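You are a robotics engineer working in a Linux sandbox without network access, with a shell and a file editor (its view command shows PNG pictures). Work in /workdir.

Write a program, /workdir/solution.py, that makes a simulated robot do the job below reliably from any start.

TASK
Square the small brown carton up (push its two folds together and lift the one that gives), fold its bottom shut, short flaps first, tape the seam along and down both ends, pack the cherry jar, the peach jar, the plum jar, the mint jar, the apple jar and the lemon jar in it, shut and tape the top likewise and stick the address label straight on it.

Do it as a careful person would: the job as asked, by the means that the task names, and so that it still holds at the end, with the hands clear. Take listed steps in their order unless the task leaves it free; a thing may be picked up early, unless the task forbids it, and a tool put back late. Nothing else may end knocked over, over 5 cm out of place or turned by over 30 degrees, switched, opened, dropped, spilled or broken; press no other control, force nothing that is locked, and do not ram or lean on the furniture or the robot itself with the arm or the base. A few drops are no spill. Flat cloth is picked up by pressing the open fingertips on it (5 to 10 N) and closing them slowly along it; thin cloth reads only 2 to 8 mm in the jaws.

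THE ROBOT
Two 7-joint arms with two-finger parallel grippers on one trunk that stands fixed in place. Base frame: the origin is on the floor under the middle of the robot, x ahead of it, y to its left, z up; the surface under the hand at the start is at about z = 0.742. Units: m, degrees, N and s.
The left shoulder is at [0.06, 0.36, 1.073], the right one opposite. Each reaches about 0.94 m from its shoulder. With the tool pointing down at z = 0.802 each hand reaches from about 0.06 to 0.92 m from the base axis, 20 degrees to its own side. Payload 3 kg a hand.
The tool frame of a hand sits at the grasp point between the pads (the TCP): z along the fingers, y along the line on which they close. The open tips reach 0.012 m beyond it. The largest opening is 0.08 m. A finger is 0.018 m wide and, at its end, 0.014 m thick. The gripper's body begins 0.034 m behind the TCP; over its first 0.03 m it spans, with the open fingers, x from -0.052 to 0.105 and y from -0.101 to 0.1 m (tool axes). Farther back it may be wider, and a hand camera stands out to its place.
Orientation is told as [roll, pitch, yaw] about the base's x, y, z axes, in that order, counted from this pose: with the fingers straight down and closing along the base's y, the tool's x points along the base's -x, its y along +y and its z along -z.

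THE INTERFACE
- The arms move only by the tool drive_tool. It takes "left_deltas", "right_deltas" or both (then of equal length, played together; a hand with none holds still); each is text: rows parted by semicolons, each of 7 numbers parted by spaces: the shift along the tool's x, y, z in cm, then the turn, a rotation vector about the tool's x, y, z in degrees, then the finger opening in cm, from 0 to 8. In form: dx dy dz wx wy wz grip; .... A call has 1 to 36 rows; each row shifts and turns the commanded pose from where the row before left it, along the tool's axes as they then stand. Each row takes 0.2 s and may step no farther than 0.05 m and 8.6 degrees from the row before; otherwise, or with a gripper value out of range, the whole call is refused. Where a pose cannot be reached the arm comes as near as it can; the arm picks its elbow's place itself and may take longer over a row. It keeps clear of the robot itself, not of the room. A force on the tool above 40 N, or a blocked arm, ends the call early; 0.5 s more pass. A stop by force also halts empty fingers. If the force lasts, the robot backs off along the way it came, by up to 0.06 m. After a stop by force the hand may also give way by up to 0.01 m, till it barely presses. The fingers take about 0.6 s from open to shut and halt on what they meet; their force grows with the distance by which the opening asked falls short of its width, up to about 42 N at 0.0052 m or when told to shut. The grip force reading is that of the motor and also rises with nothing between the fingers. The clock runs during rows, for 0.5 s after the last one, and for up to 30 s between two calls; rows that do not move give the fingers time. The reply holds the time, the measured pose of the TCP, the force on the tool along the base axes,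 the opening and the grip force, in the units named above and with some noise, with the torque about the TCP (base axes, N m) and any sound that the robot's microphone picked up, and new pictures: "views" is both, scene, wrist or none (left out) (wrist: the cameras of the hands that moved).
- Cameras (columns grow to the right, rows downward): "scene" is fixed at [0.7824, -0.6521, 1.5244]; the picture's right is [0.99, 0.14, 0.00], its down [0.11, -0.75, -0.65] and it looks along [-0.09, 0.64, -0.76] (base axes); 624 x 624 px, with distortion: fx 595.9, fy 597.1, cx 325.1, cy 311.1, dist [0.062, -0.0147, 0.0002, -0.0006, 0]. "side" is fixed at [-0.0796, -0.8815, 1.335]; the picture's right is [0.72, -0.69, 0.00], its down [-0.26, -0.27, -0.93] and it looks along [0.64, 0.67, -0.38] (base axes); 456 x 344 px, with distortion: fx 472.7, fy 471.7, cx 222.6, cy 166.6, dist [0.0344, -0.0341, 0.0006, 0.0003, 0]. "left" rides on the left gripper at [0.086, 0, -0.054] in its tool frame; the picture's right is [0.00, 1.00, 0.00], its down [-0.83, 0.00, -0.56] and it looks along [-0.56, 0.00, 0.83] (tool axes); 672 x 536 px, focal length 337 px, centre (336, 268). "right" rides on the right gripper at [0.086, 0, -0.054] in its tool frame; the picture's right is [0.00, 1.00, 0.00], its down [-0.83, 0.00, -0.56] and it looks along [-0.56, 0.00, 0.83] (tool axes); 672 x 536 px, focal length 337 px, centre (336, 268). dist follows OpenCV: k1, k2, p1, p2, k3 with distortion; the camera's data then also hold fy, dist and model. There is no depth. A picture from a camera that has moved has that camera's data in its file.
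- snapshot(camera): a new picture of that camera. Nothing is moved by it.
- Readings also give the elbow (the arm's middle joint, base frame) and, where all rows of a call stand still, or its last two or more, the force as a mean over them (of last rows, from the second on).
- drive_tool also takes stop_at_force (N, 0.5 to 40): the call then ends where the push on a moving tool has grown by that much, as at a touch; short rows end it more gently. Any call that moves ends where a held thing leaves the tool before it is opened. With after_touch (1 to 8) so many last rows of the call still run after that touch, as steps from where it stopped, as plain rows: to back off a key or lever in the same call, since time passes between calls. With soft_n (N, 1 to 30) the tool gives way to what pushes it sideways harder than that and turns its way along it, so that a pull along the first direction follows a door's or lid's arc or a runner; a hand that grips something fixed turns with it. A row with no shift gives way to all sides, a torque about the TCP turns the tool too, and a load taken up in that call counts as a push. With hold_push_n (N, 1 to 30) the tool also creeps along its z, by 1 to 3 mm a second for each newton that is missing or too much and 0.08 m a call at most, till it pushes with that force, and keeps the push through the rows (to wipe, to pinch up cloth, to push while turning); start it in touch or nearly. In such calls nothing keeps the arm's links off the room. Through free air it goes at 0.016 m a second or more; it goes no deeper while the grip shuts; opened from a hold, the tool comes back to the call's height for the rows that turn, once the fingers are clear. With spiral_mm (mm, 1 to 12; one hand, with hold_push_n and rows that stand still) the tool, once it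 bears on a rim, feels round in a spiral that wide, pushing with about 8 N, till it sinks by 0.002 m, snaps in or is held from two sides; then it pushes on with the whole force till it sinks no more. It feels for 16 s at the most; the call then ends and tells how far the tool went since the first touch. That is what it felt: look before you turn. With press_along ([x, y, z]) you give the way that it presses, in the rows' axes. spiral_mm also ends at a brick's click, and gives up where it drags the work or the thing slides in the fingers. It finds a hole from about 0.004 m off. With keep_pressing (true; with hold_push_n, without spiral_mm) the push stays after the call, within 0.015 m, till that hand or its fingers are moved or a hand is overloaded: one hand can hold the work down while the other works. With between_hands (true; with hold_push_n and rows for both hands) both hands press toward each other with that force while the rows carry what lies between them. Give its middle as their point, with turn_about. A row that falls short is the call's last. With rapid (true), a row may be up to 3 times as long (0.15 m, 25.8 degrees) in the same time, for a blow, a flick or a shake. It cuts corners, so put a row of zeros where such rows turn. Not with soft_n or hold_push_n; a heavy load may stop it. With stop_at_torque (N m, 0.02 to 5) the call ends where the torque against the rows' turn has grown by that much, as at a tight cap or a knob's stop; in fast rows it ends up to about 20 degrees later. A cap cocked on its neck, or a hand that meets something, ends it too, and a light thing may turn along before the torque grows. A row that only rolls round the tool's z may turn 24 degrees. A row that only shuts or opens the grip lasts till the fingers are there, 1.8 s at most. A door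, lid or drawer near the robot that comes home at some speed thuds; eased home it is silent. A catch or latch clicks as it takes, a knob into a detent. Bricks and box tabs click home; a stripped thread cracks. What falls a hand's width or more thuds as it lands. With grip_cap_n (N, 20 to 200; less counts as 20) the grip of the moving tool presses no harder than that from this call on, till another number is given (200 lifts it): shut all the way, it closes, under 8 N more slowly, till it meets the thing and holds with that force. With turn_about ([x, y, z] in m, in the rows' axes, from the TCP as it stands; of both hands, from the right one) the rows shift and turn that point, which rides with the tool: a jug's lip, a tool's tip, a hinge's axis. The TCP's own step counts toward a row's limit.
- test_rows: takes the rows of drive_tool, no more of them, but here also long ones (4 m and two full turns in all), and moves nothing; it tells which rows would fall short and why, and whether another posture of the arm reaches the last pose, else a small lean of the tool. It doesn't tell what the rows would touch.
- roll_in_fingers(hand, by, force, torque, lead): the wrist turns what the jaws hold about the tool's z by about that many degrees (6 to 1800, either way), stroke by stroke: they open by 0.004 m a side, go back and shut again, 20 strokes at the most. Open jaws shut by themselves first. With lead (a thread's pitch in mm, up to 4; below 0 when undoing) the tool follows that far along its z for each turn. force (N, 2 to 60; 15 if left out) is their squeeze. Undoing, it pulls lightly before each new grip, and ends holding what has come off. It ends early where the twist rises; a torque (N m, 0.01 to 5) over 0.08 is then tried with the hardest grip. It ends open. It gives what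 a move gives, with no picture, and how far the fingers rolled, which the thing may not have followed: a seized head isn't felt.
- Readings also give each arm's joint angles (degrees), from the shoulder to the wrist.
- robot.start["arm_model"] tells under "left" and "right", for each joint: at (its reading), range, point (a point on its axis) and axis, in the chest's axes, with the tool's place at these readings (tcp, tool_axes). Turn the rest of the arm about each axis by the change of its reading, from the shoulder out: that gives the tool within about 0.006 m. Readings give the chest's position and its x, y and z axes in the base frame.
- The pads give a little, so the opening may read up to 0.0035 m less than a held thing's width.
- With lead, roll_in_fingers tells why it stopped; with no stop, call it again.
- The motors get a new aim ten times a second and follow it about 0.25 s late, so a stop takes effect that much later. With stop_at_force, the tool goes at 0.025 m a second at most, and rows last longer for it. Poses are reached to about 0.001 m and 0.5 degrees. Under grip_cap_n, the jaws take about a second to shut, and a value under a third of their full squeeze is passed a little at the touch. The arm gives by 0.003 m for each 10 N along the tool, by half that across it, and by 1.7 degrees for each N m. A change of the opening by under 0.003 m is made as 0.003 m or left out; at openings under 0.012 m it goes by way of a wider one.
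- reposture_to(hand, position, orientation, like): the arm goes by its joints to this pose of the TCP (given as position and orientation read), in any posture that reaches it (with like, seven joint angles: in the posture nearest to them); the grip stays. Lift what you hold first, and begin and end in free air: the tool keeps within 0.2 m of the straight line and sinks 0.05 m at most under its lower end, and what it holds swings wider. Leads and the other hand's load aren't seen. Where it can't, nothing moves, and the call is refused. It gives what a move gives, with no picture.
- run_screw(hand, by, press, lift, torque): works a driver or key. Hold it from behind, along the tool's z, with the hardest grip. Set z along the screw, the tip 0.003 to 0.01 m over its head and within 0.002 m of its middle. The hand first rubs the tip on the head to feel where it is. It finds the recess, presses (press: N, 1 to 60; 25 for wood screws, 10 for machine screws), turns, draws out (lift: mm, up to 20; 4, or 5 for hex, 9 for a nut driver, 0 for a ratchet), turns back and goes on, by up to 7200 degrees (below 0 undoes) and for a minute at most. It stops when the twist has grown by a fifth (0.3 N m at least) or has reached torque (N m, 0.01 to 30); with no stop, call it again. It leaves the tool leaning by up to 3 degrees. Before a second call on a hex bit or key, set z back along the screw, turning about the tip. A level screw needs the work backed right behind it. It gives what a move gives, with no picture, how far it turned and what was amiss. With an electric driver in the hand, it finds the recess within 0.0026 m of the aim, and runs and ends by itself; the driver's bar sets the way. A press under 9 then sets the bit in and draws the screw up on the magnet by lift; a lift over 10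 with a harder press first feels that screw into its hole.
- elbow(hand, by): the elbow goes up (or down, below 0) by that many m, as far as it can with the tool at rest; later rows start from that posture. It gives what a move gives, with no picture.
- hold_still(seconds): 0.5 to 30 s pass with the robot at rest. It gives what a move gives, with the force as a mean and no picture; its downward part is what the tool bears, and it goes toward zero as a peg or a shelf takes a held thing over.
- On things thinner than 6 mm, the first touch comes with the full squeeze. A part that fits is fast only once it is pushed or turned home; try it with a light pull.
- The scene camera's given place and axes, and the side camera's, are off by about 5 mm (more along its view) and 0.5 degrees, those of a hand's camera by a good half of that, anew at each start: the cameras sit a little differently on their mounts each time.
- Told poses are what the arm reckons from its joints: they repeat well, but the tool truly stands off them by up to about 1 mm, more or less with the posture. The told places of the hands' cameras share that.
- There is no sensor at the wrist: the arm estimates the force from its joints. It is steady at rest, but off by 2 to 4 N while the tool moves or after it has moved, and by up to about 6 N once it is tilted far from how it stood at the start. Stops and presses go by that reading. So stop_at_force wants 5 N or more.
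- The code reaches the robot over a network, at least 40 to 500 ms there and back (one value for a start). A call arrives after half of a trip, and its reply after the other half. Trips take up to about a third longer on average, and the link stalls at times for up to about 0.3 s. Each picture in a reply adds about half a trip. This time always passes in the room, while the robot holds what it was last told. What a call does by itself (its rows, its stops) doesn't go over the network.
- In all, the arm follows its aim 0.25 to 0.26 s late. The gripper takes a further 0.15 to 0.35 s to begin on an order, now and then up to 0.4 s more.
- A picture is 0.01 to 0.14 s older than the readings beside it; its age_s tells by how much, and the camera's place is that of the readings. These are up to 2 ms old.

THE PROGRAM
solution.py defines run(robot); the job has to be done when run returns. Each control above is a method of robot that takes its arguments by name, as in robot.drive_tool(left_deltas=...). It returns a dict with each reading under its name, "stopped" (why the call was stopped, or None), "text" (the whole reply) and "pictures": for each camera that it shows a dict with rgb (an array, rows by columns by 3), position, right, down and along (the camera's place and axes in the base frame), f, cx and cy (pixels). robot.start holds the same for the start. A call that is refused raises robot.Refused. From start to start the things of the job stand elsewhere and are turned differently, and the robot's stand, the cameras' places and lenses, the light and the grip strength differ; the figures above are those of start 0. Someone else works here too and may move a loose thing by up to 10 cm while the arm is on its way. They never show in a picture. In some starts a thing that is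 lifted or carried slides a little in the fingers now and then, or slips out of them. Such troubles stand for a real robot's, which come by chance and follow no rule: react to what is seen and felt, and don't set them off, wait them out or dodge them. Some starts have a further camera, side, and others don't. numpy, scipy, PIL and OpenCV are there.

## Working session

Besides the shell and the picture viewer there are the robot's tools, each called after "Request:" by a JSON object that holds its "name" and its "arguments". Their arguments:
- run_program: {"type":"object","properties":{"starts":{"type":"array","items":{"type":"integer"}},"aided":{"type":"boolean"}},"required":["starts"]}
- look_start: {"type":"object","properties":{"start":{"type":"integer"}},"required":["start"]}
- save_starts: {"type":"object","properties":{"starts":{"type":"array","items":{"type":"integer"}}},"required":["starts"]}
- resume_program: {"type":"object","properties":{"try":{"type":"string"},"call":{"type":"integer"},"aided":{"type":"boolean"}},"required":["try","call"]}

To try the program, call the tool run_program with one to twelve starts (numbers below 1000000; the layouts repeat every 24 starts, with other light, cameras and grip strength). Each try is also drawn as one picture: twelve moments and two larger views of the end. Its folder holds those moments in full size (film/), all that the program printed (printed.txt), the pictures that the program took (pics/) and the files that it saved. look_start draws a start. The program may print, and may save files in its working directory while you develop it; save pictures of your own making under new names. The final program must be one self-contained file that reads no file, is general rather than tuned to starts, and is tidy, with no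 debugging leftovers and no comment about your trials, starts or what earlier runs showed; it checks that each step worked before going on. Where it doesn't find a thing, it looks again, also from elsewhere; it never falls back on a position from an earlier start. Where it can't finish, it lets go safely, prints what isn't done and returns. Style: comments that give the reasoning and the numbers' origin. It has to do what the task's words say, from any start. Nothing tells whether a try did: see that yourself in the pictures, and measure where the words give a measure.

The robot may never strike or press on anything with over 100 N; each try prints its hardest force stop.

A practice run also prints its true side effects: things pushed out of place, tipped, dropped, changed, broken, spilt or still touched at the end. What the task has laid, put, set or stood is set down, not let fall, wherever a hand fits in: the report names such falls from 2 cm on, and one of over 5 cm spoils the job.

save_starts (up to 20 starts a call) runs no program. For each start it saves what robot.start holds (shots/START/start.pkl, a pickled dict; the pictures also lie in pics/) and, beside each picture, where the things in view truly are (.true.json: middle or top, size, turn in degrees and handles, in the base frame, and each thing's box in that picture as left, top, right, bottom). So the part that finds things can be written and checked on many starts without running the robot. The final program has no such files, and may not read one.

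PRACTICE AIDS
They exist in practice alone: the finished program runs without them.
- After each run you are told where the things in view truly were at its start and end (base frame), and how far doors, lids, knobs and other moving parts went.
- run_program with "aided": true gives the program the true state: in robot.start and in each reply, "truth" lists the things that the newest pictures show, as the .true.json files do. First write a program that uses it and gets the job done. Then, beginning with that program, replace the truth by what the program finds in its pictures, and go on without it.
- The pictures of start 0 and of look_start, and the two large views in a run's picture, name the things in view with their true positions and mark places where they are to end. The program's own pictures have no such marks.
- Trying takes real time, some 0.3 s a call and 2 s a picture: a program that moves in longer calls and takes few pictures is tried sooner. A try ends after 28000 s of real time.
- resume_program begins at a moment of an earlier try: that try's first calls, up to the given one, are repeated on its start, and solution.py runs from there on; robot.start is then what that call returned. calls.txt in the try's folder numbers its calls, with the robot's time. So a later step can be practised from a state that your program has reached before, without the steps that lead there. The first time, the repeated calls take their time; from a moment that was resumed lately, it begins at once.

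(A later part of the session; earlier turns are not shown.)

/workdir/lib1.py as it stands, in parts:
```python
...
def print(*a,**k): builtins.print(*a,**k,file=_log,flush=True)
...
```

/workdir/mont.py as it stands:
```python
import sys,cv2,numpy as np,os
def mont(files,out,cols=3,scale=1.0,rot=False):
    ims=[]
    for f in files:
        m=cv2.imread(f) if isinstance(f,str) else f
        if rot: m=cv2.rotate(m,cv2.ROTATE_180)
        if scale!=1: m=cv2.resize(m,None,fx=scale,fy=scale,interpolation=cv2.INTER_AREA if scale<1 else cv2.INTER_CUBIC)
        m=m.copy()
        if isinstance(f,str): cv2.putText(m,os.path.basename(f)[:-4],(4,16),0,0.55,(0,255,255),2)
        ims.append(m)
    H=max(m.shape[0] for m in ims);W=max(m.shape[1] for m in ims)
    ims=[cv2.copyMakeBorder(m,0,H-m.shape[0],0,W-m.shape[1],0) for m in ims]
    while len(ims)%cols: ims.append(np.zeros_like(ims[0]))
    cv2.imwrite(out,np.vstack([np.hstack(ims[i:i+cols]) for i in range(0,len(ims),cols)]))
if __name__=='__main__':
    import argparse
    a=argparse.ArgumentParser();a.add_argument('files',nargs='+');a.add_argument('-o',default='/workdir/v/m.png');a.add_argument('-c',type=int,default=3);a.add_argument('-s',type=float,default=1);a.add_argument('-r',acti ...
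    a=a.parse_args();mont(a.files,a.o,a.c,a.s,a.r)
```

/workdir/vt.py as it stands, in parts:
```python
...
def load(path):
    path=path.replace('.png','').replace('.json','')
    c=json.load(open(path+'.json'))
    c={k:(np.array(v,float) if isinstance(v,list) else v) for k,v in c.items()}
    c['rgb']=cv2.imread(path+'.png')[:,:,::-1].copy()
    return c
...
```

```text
truly, parts that move: small brown carton left bottom flap turns from 90 (shut) to 0 (open) degrees: 0 at the start, 0 to 111.7 on the way, 89.7 at the end; small brown carton front bottom flap turns from 90 (shut) to 0 (open) degrees: 0 at the start, -149.5 to 90.3 on the way, 90 at the end; small brown carton left wall turns from 90 (shut) to 0 (open) degrees: 2 at the start, 2 to 135 on the way, 90.2 at the end; small brown carton left top flap turns from 90 (shut) to 0 (open) degrees: 0 at the start, -1 to 103.2 on the way, 89.9 at the end; small brown carton front top flap turns from 90 (shut) to 0 (open) degrees: 0 at the start, -149 to 90.3 on the way, 90.2 at the end; small brown carton right bottom flap turns from 90 (shut) to 0 (open) degrees: -0 at the start, -0 to 108.9 on the way, 89.7 at the end; small brown carton back bottom flap turns from 90 (shut) to 0 (open) degrees: 0 at the start, -149.1 to 90.3 on the way, 90 at the end; small brown carton right wall turns from 90 (shut) to 0 (open) degrees: 2 at the start, 2 to 135 on the way, 90.2 at the end
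The carton is packed, taped and labelled.

start 150: the program ran to its end; ended at 914 s after 488 calls; force stops 0; side effects: none; picture: runs/098_start150/film.png
truly, at the start (base frame, m): small brown carton middle [0.641, 0.176, 0.744], turned -75.0 degrees; cherry jar middle [0.636, 0.386, 0.77], turned -150.0 degrees; small brown carton inside top [0.602, 0.166, 0.82], turned -75.0 degrees; peach jar middle [0.712, 0.37, 0.77], turned 165.0 degrees; plum jar middle [0.844, 0.391, 0.77], turned -76.0 degrees; mint jar middle [0.88, -0.158, 0.77], turned 85.0 degrees; apple jar middle [0.773, -0.122, 0.77], turned -103.0 degrees; lemon jar middle [0.632, -0.213, 0.77], turned -64.0 degrees; address label middle [0.737, -0.234, 0.817], turned -83.0 degrees; label feeder middle [0.762, -0.231, 0.779], turned -83.0 degrees; small brown carton right bottom flap middle [0.61, -0.018, 0.746], turned to -0.0 degrees (shut 90.0, open 0.0); small brown carton right wall middle [0.687, 0.002, 0.746], turned to 2.0 degrees (shut 90.0, open 0.0); small brown carton back bottom flap middle [0.598, 0.01, 0.753], turned to 0.0 degrees (shut 90.0, open 0.0); small brown carton back wall middle [0.679, 0.031, 0.753], turned to 178.0 degrees (shut 90.0, open 0.0); small brown carton right top flap middle [0.764, 0.023, 0.746], turned to -0.0 degrees (shut 90.0, open 0.0); small brown carton back top flap middle [0.76, 0.053, 0.753], turned to 0.0 degrees (shut 90.0, open 0.0)
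truly, at the end (base frame, m): small brown carton middle [0.629, -0.026, 0.789], turned -160.0 degrees; cherry jar middle [0.614, 0.02, 0.773], turned 178.0 degrees; small brown carton inside top [0.603, 0.046, 0.75], turned -160.0 degrees; peach jar middle [0.595, 0.07, 0.773], turned 134.0 degrees; plum jar middle [0.634, 0.111, 0.777], turned -58.0 degrees; mint jar middle [0.656, 0.049, 0.777], turned 121.0 degrees; apple jar middle [0.574, -0.016, 0.777], turned -59.0 degrees; lemon jar middle [0.551, 0.044, 0.777], turned 160.0 degrees; address label middle [0.617, 0.014, 0.837], turned -70.0 degrees; label feeder middle [0.763, -0.231, 0.779], turned -83.0 degrees; small brown carton back wall middle [0.577, 0.118, 0.789], turned to 90.1 degrees (shut 90.0, open 0.0); small brown carton back top flap middle [0.59, 0.082, 0.835], turned to 90.2 degrees (shut 90.0, open 0.0); small brown carton front top flap middle [0.616, 0.009, 0.835], turned to 90.2 degrees (shut 90.0, open 0.0); small brown carton right top flap middle [0.538, 0.022, 0.831], turned to 89.9 degrees (shut 90.0, open 0.0); red tape gun middle [0.79, 0.544, 0.771], turned 5.0 degrees; small brown carton left top flap middle [0.667, 0.069, 0.831], turned to 89.9 degrees (shut 90.0, open 0.0)
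truly, parts that move: small brown carton right bottom flap turns from 90 (shut) to 0 (open) degrees: -0 at the start, -0 to 109 on the way, 89.7 at the end; small brown carton right wall turns from 90 (shut) to 0 (open) degrees: 2 at the start, 2 to 135 on the way, 89.9 at the end; small brown carton back bottom flap turns from 90 (shut) to 0 (open) degrees: 0 at the start, -150.4 to 90.3 on the way, 90 at the end; small brown carton back wall turns from 90 (shut) to 0 (open) degrees: 178 at the start, 45 to 178 on the way, 90.1 at the end; small brown carton right top flap turns from 90 (shut) to 0 (open) degrees: -0 at the start, -0 to 102.8 on the way, 89.9 at the end; small brown carton back top flap turns from 90 (shut) to 0 (open) degrees: 0 at the start, -150 to 90.3 on the way, 90.2 at the end; small brown carton left top flap turns from 90 (shut) to 0 (open) degrees: 0 at the start, -1.2 to 102.7 on the way, 89.9 at the end; small brown carton left wall turns from 90 (shut) to 0 (open) degrees: 2 at the start, 2 to 135 on the way, 89.9 at the end
The carton is packed, taped and labelled.

start 151: the program ran to its end; ended at 327 s after 186 calls; force stops 1, the hardest at 44 N; side effects: none; picture: runs/098_start151/film.png
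truly, at the start (base frame, m): small brown carton middle [0.744, 0.189, 0.744], turned -99.0 degrees; cherry jar middle [0.65, 0.376, 0.77], turned -99.0 degrees; small brown carton inside top [0.705, 0.195, 0.82], turned -99.0 degrees; peach jar middle [0.729, 0.355, 0.77], turned -123.0 degrees; plum jar middle [0.819, 0.377, 0.77], turned 93.0 degrees; mint jar middle [0.9, -0.191, 0.77], turned 174.0 degrees; apple jar middle [0.666, -0.093, 0.77], turned -64.0 degrees; lemon jar middle [0.687, -0.248, 0.77], turned 103.0 degrees; address label middle [0.767, -0.25, 0.817], turned -87.0 degrees; small brown carton left bottom flap middle [0.67, 0.231, 0.75], turned to 0.0 degrees (shut 90.0, open 0.0); small brown carton front bottom flap middle [0.661, 0.202, 0.744], turned to 0.0 degrees (shut 90.0, open 0.0); small brown carton left wall middle [0.749, 0.218, 0.75], turned to 2.0 degrees (shut 90.0, open 0.0); small brown carton right bottom flap middle [0.636, 0.024, 0.746], turned to -0.0 degrees (shut 90.0, open 0.0); label feeder middle [0.793, -0.249, 0.779], turned -87.0 degrees; small brown carton back bottom flap middle [0.637, 0.054, 0.753], turned to 0.0 degrees (shut 90.0, open 0.0)
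truly, at the end (base frame, m): small brown carton middle [0.662, -0.051, 0.863], turned 21.0 degrees; cherry jar middle [0.592, 0.234, 0.77], turned -121.0 degrees; small brown carton inside top [0.634, 0.02, 0.903], turned 21.0 degrees; peach jar middle [0.591, 0.303, 0.77], turned -167.0 degrees; plum jar middle [0.591, 0.374, 0.77], turned 85.0 degrees; mint jar middle [0.64, -0.285, 0.77], turned 140.0 degrees; apple jar middle [0.591, -0.236, 0.77], turned -75.0 degrees; lemon jar middle [0.661, -0.206, 0.77], turned 84.0 degrees; address label middle [0.767, -0.25, 0.817], turned -87.0 degrees; small brown carton left bottom flap middle [0.559, -0.008, 0.931], turned to 47.2 degrees (shut 90.0, open 0.0); small brown carton right bottom flap middle [0.708, 0.049, 0.933], turned to 43.8 degrees (shut 90.0, open 0.0); small brown carton front bottom flap middle [0.675, -0.087, 0.914], turned to -82.0 degrees (shut 90.0, open 0.0); small brown carton back bottom flap middle [0.591, 0.127, 0.914], turned to -82.1 degrees (shut 90.0, open 0.0); small brown carton left wall middle [0.533, -0.019, 0.863], turned to 90.5 degrees (shut 90.0, open 0.0); small brown carton right wall middle [0.733, 0.059, 0.863], turned to 90.5 degrees (shut 90.0, open 0.0); small brown carton back wall middle [0.604, 0.091, 0.863], turned to 89.5 degrees (shut 90.0, open 0.0)
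truly, parts that move: small brown carton left bottom flap turns from 90 (shut) to 0 (open) degrees: 0 at the start, 0 to 83.5 on the way, 47.2 at the end; small brown carton front bottom flap turns from 90 (shut) to 0 (open) degrees: 0 at the start, -148.9 to 0 on the way, -82 at the end; small brown carton left wall turns from 90 (shut) to 0 (open) degrees: 2 at the start, 2 to 135 on the way, 90.5 at the end; small brown carton right bottom flap turns from 90 (shut) to 0 (open) degrees: -0 at the start, -0 to 83 on the way, 43.8 at the end; small brown carton back bottom flap turns from 90 (shut) to 0 (open) degrees: 0 at the start, -149.5 to 0.1 on the way, -82.1 at the end; small brown carton left top flap turns from 90 (shut) to 0 (open) degrees: 0 at the start, -1.2 to 0 on the way, -1.2 at the end; small brown carton right top flap turns from 90 (shut) to 0 (open) degrees: -0 at the start, -0 to 0.8 on the way, 0.8 at the end; small brown carton back wall turns from 90 (shut) to 0 (open) degrees: 178 at the start, 45 to 178 on the way, 89.5 at the end
Stopped: stopped in row 13 (right hand): the force on the tool passed its limit at 44 N (the readings are from after the stop); the commanded pose is now the measured one. Not done: fold the bottom shut; tape the bottom; turn the carton over; spread the long top flaps; pack the jars; fold the top shut; tape the top; stick the label on.

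start 152: the program ran to its end; ended at 912 s after 479 calls; force stops 0; side effects: none; picture: runs/098_start152/film.png
truly, at the start (base frame, m): small brown carton middle [0.67, 0.1, 0.744], turned -91.0 degrees; cherry jar middle [0.638, 0.264, 0.77], turned -98.0 degrees; small brown carton inside top [0.63, 0.101, 0.82], turned -91.0 degrees; peach jar middle [0.716, 0.28, 0.77], turned -7.0 degrees; plum jar middle [0.801, 0.249, 0.77], turned -87.0 degrees; mint jar middle [0.634, -0.266, 0.77], turned -154.0 degrees; apple jar middle [0.747, -0.244, 0.77], turned -178.0 degrees; lemon jar middle [0.819, -0.215, 0.77], turned 10.0 degrees; address label middle [0.76, -0.345, 0.817], turned -90.0 degrees; small brown carton left bottom flap middle [0.59, 0.131, 0.75], turned to 0.0 degrees (shut 90.0, open 0.0); small brown carton front bottom flap middle [0.586, 0.101, 0.744], turned to 0.0 degrees (shut 90.0, open 0.0); small brown carton right bottom flap middle [0.588, -0.079, 0.746], turned to -0.0 degrees (shut 90.0, open 0.0); small brown carton left wall middle [0.67, 0.13, 0.75], turned to 2.0 degrees (shut 90.0, open 0.0); small brown carton back bottom flap middle [0.584, -0.049, 0.753], turned to 0.0 degrees (shut 90.0, open 0.0); small brown carton right wall middle [0.668, -0.08, 0.746], turned to 2.0 degrees (shut 90.0, open 0.0); small brown carton back wall middle [0.668, -0.05, 0.753], turned to 178.0 degrees (shut 90.0, open 0.0)
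truly, at the end (base frame, m): small brown carton middle [0.648, -0.043, 0.789], turned -159.0 degrees; cherry jar middle [0.626, 0.001, 0.773], turned -80.0 degrees; small brown carton inside top [0.62, 0.028, 0.75], turned -159.0 degrees; peach jar middle [0.608, 0.053, 0.773], turned 8.0 degrees; plum jar middle [0.645, 0.092, 0.777], turned -58.0 degrees; apple jar middle [0.59, -0.036, 0.777], turned -47.0 degrees; lemon jar middle [0.566, 0.024, 0.777], turned -152.0 degrees; address label middle [0.632, -0.005, 0.837], turned -69.0 degrees; small brown carton back top flap middle [0.605, 0.064, 0.835], turned to 90.2 degrees (shut 90.0, open 0.0); small brown carton back wall middle [0.591, 0.1, 0.789], turned to 90.4 degrees (shut 90.0, open 0.0); label feeder middle [0.786, -0.345, 0.779], turned -90.0 degrees; red tape gun middle [0.79, 0.428, 0.771], turned 18.0 degrees; small brown carton left top flap middle [0.684, 0.053, 0.831], turned to 89.9 degrees (shut 90.0, open 0.0); small brown carton right top flap middle [0.555, 0.004, 0.831], turned to 89.9 degrees (shut 90.0, open 0.0); small brown carton front top flap middle [0.634, -0.008, 0.835], turned to 90.2 degrees (shut 90.0, open 0.0); small brown carton right wall middle [0.52, -0.01, 0.789], turned to 89.6 degrees (shut 90.0, open 0.0)
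truly, parts that move: small brown carton left bottom flap turns from 90 (shut) to 0 (open) degrees: 0 at the start, 0 to 109.4 on the way, 89.7 at the end; small brown carton front bottom flap turns from 90 (shut) to 0 (open) degrees: 0 at the start, -148 to 90.3 on the way, 90 at the end; small brown carton right bottom flap turns from 90 (shut) to 0 (open) degrees: -0 at the start, -0 to 110 on the way, 89.7 at the end; small brown carton left wall turns from 90 (shut) to 0 (open) degrees: 2 at the start, 2 to 135 on the way, 89.6 at the end; small brown carton back bottom flap turns from 90 (shut) to 0 (open) degrees: 0 at the start, -150.3 to 90.3 on the way, 90 at the end; small brown carton right wall turns from 90 (shut) to 0 (open) degrees: 2 at the start, 2 to 135 on the way, 89.6 at the end; small brown carton back wall turns from 90 (shut) to 0 (open) degrees: 178 at the start, 45 to 178 on the way, 90.4 at the end; small brown carton left top flap turns from 90 (shut) to 0 (open) degrees: 0 at the start, -1 to 103.2 on the way, 89.9 at the end
The carton is packed, taped and labelled.

start 153: the program ran to its end; ended at 395 s after 186 calls; force stops 0; side effects: gift gun is still touched; picture: runs/098_start153/film.png
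truly, at the start (base frame, m): small brown carton middle [0.648, 0.099, 0.744], turned -93.0 degrees; cherry jar middle [0.59, 0.268, 0.77], turned -58.0 degrees; small brown carton inside top [0.608, 0.101, 0.82], turned -93.0 degrees; peach jar middle [0.663, 0.275, 0.77], turned -178.0 degrees; plum jar middle [0.792, 0.257, 0.77], turned -112.0 degrees; mint jar middle [0.653, -0.222, 0.77], turned 56.0 degrees; apple jar middle [0.621, -0.304, 0.77], turned -119.0 degrees; lemon jar middle [0.728, -0.206, 0.77], turned 11.0 degrees; address label middle [0.754, -0.35, 0.817], turned -89.0 degrees; small brown carton right bottom flap middle [0.56, -0.077, 0.746], turned to -0.0 degrees (shut 90.0, open 0.0); small brown carton back bottom flap middle [0.557, -0.046, 0.753], turned to 0.0 degrees (shut 90.0, open 0.0); small brown carton right wall middle [0.639, -0.081, 0.746], turned to 2.0 degrees (shut 90.0, open 0.0); small brown carton back wall middle [0.641, -0.05, 0.753], turned to 178.0 degrees (shut 90.0, open 0.0); small brown carton left bottom flap middle [0.57, 0.133, 0.75], turned to 0.0 degrees (shut 90.0, open 0.0); small brown carton right top flap middle [0.719, -0.084, 0.746], turned to -0.0 degrees (shut 90.0, open 0.0); small brown carton back top flap middle [0.725, -0.054, 0.753], turned to 0.0 degrees (shut 90.0, open 0.0)
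truly, at the end (base frame, m): small brown carton middle [0.654, -0.056, 0.863], turned 18.0 degrees; cherry jar middle [0.592, 0.333, 0.77], turned -51.0 degrees; small brown carton inside top [0.63, 0.017, 0.903], turned 18.0 degrees; peach jar middle [0.592, 0.472, 0.77], turned 165.0 degrees; plum jar middle [0.792, 0.257, 0.77], turned -112.0 degrees; mint jar middle [0.591, -0.368, 0.77], turned 65.0 degrees; apple jar middle [0.621, -0.304, 0.77], turned -119.0 degrees; lemon jar middle [0.728, -0.206, 0.77], turned 11.0 degrees; address label middle [0.754, -0.35, 0.817], turned -89.0 degrees; red tape gun middle [0.825, 0.086, 0.971], turned -170.0 degrees; small brown carton front bottom flap middle [0.642, -0.02, 0.909], turned to 90.3 degrees (shut 90.0, open 0.0); small brown carton left bottom flap middle [0.565, -0.004, 0.905], turned to 90.0 degrees (shut 90.0, open 0.0); small brown carton right bottom flap middle [0.696, 0.039, 0.905], turned to 90.0 degrees (shut 90.0, open 0.0); small brown carton back bottom flap middle [0.619, 0.054, 0.909], turned to 90.3 degrees (shut 90.0, open 0.0); small brown carton left wall middle [0.529, -0.016, 0.863], turned to 89.4 degrees (shut 90.0, open 0.0); small brown carton right wall middle [0.732, 0.05, 0.863], turned to 89.4 degrees (shut 90.0, open 0.0)
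truly, parts that move: small brown carton right bottom flap turns from 90 (shut) to 0 (open) degrees: -0 at the start, -0 to 109.8 on the way, 90 at the end; small brown carton back bottom flap turns from 90 (shut) to 0 (open) degrees: 0 at the start, -149 to 90.3 on the way, 90.3 at the end; small brown carton right wall turns from 90 (shut) to 0 (open) degrees: 2 at the start, 2 to 135 on the way, 89.4 at the end; small brown carton back wall turns from 90 (shut) to 0 (open) degrees: 178 at the start, 45 to 178 on the way, 90.6 at the end; small brown carton left bottom flap turns from 90 (shut) to 0 (open) degrees: 0 at the start, 0 to 109.1 on the way, 90 at the end; small brown carton right top flap turns from 90 (shut) to 0 (open) degrees: -0 at the start, -0 to 0.9 on the way, 0.9 at the end; small brown carton back top flap turns from 90 (shut) to 0 (open) degrees: 0 at the start, -0.3 to 2.6 on the way, 2.6 at the end; small brown carton left top flap turns from 90 (shut) to 0 (open) degrees: 0 at the start, 0 to 0 on the way, 0 at the end
Stopped: left hand out of reach, approached as far as the arm can: row 3 (row 3: the arm is stretched; short by 0.005 m and 0.0 degrees). Not done: tape the bottom; turn the carton over; spread the long top flaps; pack the jars; fold the top shut; tape the top; stick the label on.

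start 154: the program ran to its end; ended at 925 s after 501 calls; force stops 0; side effects: none; picture: runs/098_start154/film.png
truly, at the start (base frame, m): small brown carton middle [0.66, 0.186, 0.744], turned -74.0 degrees; cherry jar middle [0.614, 0.363, 0.77], turned -24.0 degrees; small brown carton inside top [0.622, 0.175, 0.82], turned -74.0 degrees; peach jar middle [0.691, 0.346, 0.77], turned -88.0 degrees; plum jar middle [0.783, 0.356, 0.77], turned 14.0 degrees; mint jar middle [0.609, -0.121, 0.77], turned -52.0 degrees; apple jar middle [0.671, -0.212, 0.77], turned 102.0 degrees; lemon jar middle [0.767, -0.12, 0.77], turned 71.0 degrees; address label middle [0.871, -0.216, 0.817], turned -63.0 degrees; small brown carton left wall middle [0.651, 0.215, 0.75], turned to 2.0 degrees (shut 90.0, open 0.0); small brown carton left bottom flap middle [0.574, 0.193, 0.75], turned to 0.0 degrees (shut 90.0, open 0.0); small brown carton left top flap middle [0.728, 0.237, 0.75], turned to 0.0 degrees (shut 90.0, open 0.0); small brown carton front bottom flap middle [0.579, 0.163, 0.744], turned to 0.0 degrees (shut 90.0, open 0.0); small brown carton front top flap middle [0.74, 0.209, 0.744], turned to 0.0 degrees (shut 90.0, open 0.0); red tape gun middle [0.738, 0.487, 0.771], turned 2.0 degrees; small brown carton right bottom flap middle [0.632, -0.009, 0.746], turned to -0.0 degrees (shut 90.0, open 0.0)
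truly, at the end (base frame, m): small brown carton middle [0.649, -0.041, 0.789], turned -160.0 degrees; cherry jar middle [0.629, 0.005, 0.773], turned -19.0 degrees; small brown carton inside top [0.623, 0.031, 0.75], turned -160.0 degrees; peach jar middle [0.61, 0.056, 0.773], turned -116.0 degrees; plum jar middle [0.65, 0.094, 0.777], turned 32.0 degrees; mint jar middle [0.673, 0.034, 0.777], turned -10.0 degrees; apple jar middle [0.591, -0.033, 0.777], turned -126.0 degrees; lemon jar middle [0.57, 0.028, 0.777], turned -92.0 degrees; address label middle [0.639, 0.0, 0.837], turned -69.0 degrees; red tape gun middle [0.747, 0.485, 0.771], turned 1.0 degrees; small brown carton back wall middle [0.596, 0.103, 0.789], turned to 89.9 degrees (shut 90.0, open 0.0); small brown carton back top flap middle [0.609, 0.068, 0.835], turned to 90.2 degrees (shut 90.0, open 0.0); small brown carton right top flap middle [0.558, 0.007, 0.831], turned to 89.9 degrees (shut 90.0, open 0.0); small brown carton front top flap middle [0.636, -0.005, 0.835], turned to 90.2 degrees (shut 90.0, open 0.0)
truly, parts that move: small brown carton left wall turns from 90 (shut) to 0 (open) degrees: 2 at the start, 2 to 135 on the way, 90.1 at the end; small brown carton left bottom flap turns from 90 (shut) to 0 (open) degrees: 0 at the start, 0 to 110.2 on the way, 89.7 at the end; small brown carton left top flap turns from 90 (shut) to 0 (open) degrees: 0 at the start, -1.3 to 104.5 on the way, 89.9 at the end; small brown carton front bottom flap turns from 90 (shut) to 0 (open) degrees: 0 at the start, -149.3 to 90.3 on the way, 90 at the end; small brown carton front top flap turns from 90 (shut) to 0 (open) degrees: 0 at the start, -148 to 90.3 on the way, 90.2 at the end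; small brown carton right bottom flap turns from 90 (shut) to 0 (open) degrees: -0 at the start, -0 to 109.4 on the way, 89.7 at the end; small brown carton right wall turns from 90 (shut) to 0 (open) degrees: 2 at the start, 2 to 135 on the way, 90.1 at the end; small brown carton back bottom flap turns from 90 (shut) to 0 (open) degrees: 0 at the start, -149 to 90.3 on the way, 90 at the end
The carton is packed, taped and labelled.

start 155: the program ran to its end; ended at 746 s after 397 calls; force stops 0; side effects: none; picture: runs/098_start155/film.png
truly, at the start (base frame, m): small brown carton middle [0.71, 0.195, 0.744], turned -90.0 degrees; cherry jar middle [0.626, 0.359, 0.77], turned -3.0 degrees; small brown carton inside top [0.67, 0.195, 0.82], turned -90.0 degrees; peach jar middle [0.705, 0.349, 0.77], turned -135.0 degrees; plum jar middle [0.828, 0.361, 0.77], turned 126.0 degrees; mint jar middle [0.587, -0.128, 0.77], turned -178.0 degrees; apple jar middle [0.792, -0.093, 0.77], turned -66.0 degrees; lemon jar middle [0.622, -0.194, 0.77], turned -3.0 degrees; address label middle [0.76, -0.245, 0.817], turned -90.0 degrees; label feeder middle [0.786, -0.245, 0.779], turned -90.0 degrees; small brown carton right bottom flap middle [0.63, 0.015, 0.746], turned to -0.0 degrees (shut 90.0, open 0.0); small brown carton back bottom flap middle [0.626, 0.045, 0.753], turned to 0.0 degrees (shut 90.0, open 0.0); small brown carton right wall middle [0.71, 0.015, 0.746], turned to 2.0 degrees (shut 90.0, open 0.0); small brown carton left bottom flap middle [0.63, 0.225, 0.75], turned to 0.0 degrees (shut 90.0, open 0.0); small brown carton back wall middle [0.71, 0.045, 0.753], turned to 178.0 degrees (shut 90.0, open 0.0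); small brown carton front bottom flap middle [0.626, 0.195, 0.744], turned to 0.0 degrees (shut 90.0, open 0.0)
truly, at the end (base frame, m): small brown carton middle [0.64, -0.041, 0.789], turned -160.0 degrees; cherry jar middle [0.625, 0.007, 0.774], turned -107.0 degrees; small brown carton inside top [0.614, 0.031, 0.75], turned -160.0 degrees; peach jar middle [0.606, 0.057, 0.774], turned -164.0 degrees; plum jar middle [0.645, 0.097, 0.777], turned 144.0 degrees; mint jar middle [0.667, 0.036, 0.777], turned -151.0 degrees; apple jar middle [0.585, -0.03, 0.777], turned 76.0 degrees; lemon jar middle [0.562, 0.03, 0.777], turned 82.0 degrees; address label middle [0.76, -0.245, 0.817], turned -90.0 degrees; small brown carton front top flap middle [0.653, -0.076, 0.84], turned to -82.0 degrees (shut 90.0, open 0.0); small brown carton back top flap middle [0.575, 0.139, 0.839], turned to -83.4 degrees (shut 90.0, open 0.0); small brown carton left top flap middle [0.715, 0.069, 0.869], turned to -1.3 degrees (shut 90.0, open 0.0); small brown carton right top flap middle [0.514, -0.005, 0.869], turned to 0.8 degrees (shut 90.0, open 0.0); small brown carton back wall middle [0.588, 0.104, 0.789], turned to 89.8 degrees (shut 90.0, open 0.0); small brown carton left wall middle [0.714, 0.068, 0.789], turned to 90.2 degrees (shut 90.0, open 0.0); small brown carton front bottom flap middle [0.627, -0.005, 0.744], turned to 90.1 degrees (shut 90.0, open 0.0)
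truly, parts that move: small brown carton right bottom flap turns from 90 (shut) to 0 (open) degrees: -0 at the start, -0 to 109.2 on the way, 89.8 at the end; small brown carton back bottom flap turns from 90 (shut) to 0 (open) degrees: 0 at the start, -151.3 to 90.3 on the way, 90.1 at the end; small brown carton right wall turns from 90 (shut) to 0 (open) degrees: 2 at the start, 2 to 135 on the way, 90.2 at the end; small brown carton left bottom flap turns from 90 (shut) to 0 (open) degrees: 0 at the start, 0 to 110 on the way, 89.8 at the end; small brown carton back wall turns from 90 (shut) to 0 (open) degrees: 178 at the start, 45 to 178 on the way, 89.8 at the end; small brown carton front bottom flap turns from 90 (shut) to 0 (open) degrees: 0 at the start, -147.8 to 90.3 on the way, 90.1 at the end; small brown carton left wall turns from 90 (shut) to 0 (open) degrees: 2 at the start, 2 to 135 on the way, 90.2 at the end; small brown carton left top flap turns from 90 (shut) to 0 (open) degrees: 0 at the start, -1.3 to 0 on the way, -1.3 at the end
Stopped: not all the jars are seen to stand in the carton. Not done: pack the jars; fold the top shut; tape the top; stick the label on.
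```

View /workdir/runs/098_start146/film.png

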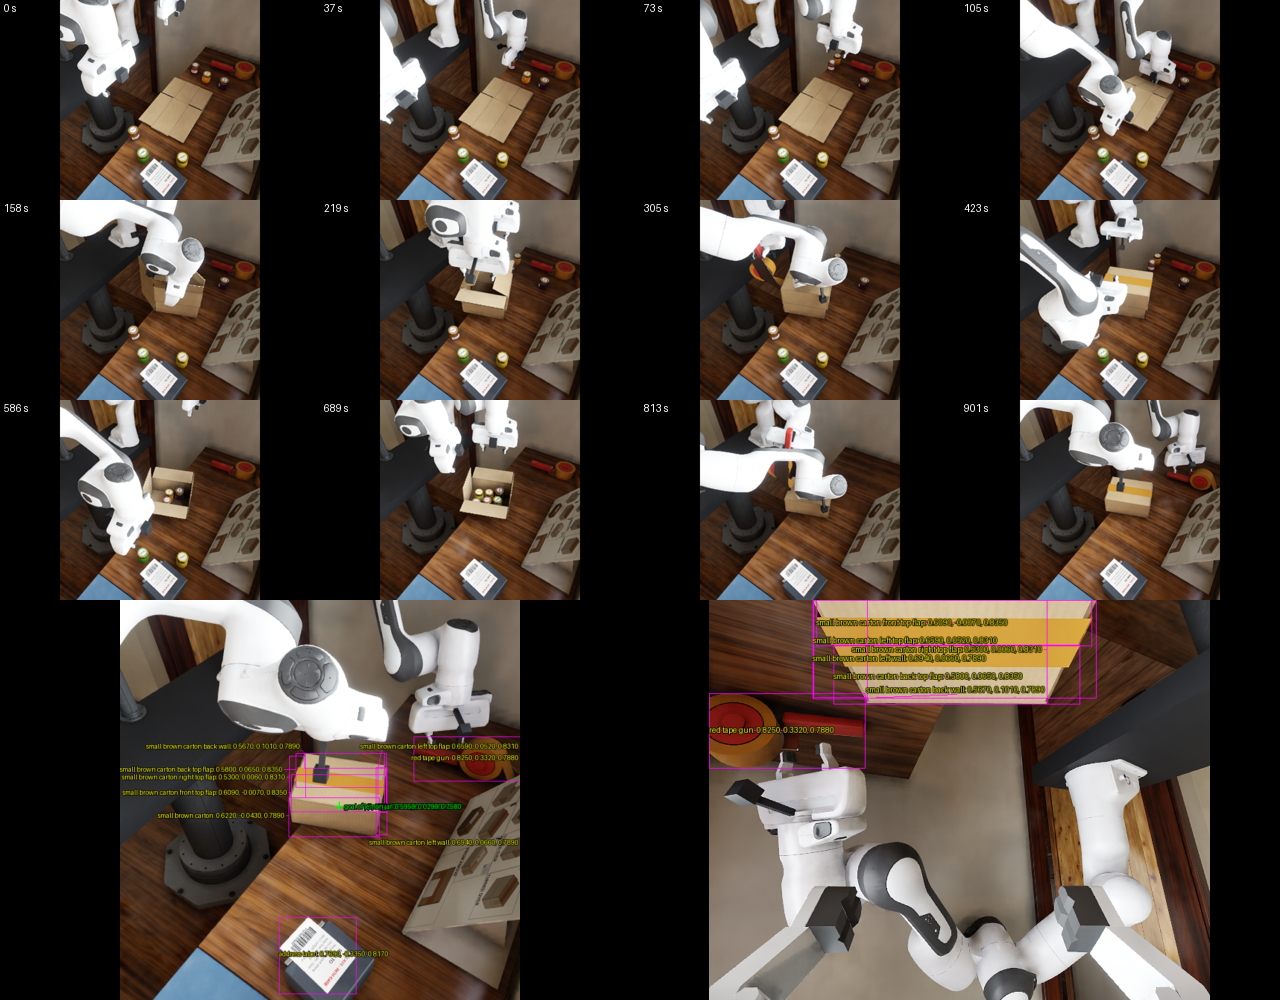

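```bash
cd /workdir; tail -22 runs/098_start146/calls.txt | cut -c1-420; ls runs/098_start146/pics | tail -8
```

```text
413 853.4 s drive_tool
414 855.8 s drive_tool
415 857.9 s drive_tool
416 862.0 s drive_tool
417 864.6 s reposture_to
418 866.4 s drive_tool
419 867.9 s drive_tool
420 871.1 s reposture_to
421 871.4 s snapshot
422 874.8 s reposture_to
423 875.1 s snapshot
424 879.9 s reposture_to
425 880.2 s snapshot
426 883.5 s reposture_to
427 883.9 s snapshot
428 887.6 s drive_tool
429 888.0 s snapshot
430 892.0 s drive_tool
431 893.9 s drive_tool
432 895.8 s drive_tool
433 897.3 s drive_tool
434 900.9 s drive_tool
476_left.json
476_left.png
478_left.json
478_left.png
480_left.json
480_left.png
482_left.json
482_left.png
```

```bash
cd /workdir; cat v/f.py | head -30; ls runs/098_start146/pics | grep png | tail -12; cat runs/098_start146/calls.txt | sed -n 395,412p; python3 - <<'E'
import json,glob
for f in sorted(glob.glob('/workdir/runs/098_start146/pics/*.json'))[-8:]:
    d=json.load(open(f)); print(f[-16:], {k:(v if not isinstance(v,list) else [round(x,3) for x in v]) for k,v in d.items() if k in('position','along','right')})
E
```

```text
import sys,glob,cv2,numpy as np
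sys.path.insert(0,'/workdir')
from mont import mont
ims=[]
for a in sys.argv[2:]:
    run,_,k=a.partition(':')
    f=sorted(glob.glob(f'/workdir/runs/{run}/pics/*'+(k or 'scene')+'*.png'))[-1]
    ims.append(cv2.imread(f)); print(f)
mont(ims,'/workdir/v/m.png',cols=int(sys.argv[1]),scale=1,rot=False)
402_right.png
412_left.png
414_left.png
416_left.png
418_left.png
424_left.png
429_left.png
474_left.png
476_left.png
478_left.png
480_left.png
482_left.png
395 816.0 s drive_tool
396 817.7 s drive_tool
397 820.3 s drive_tool
398 823.0 s drive_tool
399 829.3 s drive_tool
400 831.9 s drive_tool
401 834.0 s drive_tool
402 835.8 s drive_tool
403 837.6 s drive_tool
404 839.1 s drive_tool
405 840.5 s drive_tool
406 841.8 s drive_tool
407 843.4 s drive_tool
408 845.0 s drive_tool
409 846.6 s drive_tool
410 848.3 s drive_tool
411 850.1 s drive_tool
412 851.8 s drive_tool
cs/418_left.json {'position': [0.834, 0.416, 0.916], 'right': [0.015, -1.0, -0.001], 'along': [-0.3, -0.003, -0.954]}
cs/424_left.json {'position': [0.835, 0.417, 0.837], 'right': [0.016, -1.0, 0.001], 'along': [-0.303, -0.006, -0.953]}
cs/429_left.json {'position': [0.391, 0.107, 1.012], 'right': [0.938, 0.347, 0.005], 'along': [0.33, -0.896, 0.296]}
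cs/474_left.json {'position': [0.807, 0.453, 1.035], 'right': [1.0, 0.017, 0.002], 'along': [0.012, -0.565, -0.825]}
cs/476_left.json {'position': [0.904, 0.418, 1.035], 'right': [0.02, -1.0, 0.001], 'along': [-0.563, -0.012, -0.826]}
cs/478_left.json {'position': [0.742, 0.371, 1.035], 'right': [0.999, -0.044, -0.0], 'along': [-0.025, -0.558, -0.829]}
cs/480_left.json {'position': [0.836, 0.331, 1.035], 'right': [-0.045, -0.999, -0.005], 'along': [-0.562, 0.029, -0.827]}
cs/482_left.json {'position': [0.853, 0.328, 0.917], 'right': [-0.021, -1.0, 0.004], 'along': [-0.298, 0.003, -0.955]}
```

```bash
cd /workdir; python3 - <<'E'
import cv2,numpy as np
d='runs/098_start146/pics/'
ims=[cv2.resize(cv2.imread(d+n+'_left.png'),None,fx=.7,fy=.7) for n in ('416','474','476','478','480','482')]
cv2.imwrite('v/m.png',np.vstack([np.hstack(ims[:3]),np.hstack(ims[3:])]))
E
ls runs/098_start146/film
```

```text
00_0s.png
01_37s.png
02_73s.png
03_105s.png
04_158s.png
05_219s.png
06_305s.png
07_423s.png
08_586s.png
09_689s.png
10_813s.png
11_901s.png
```

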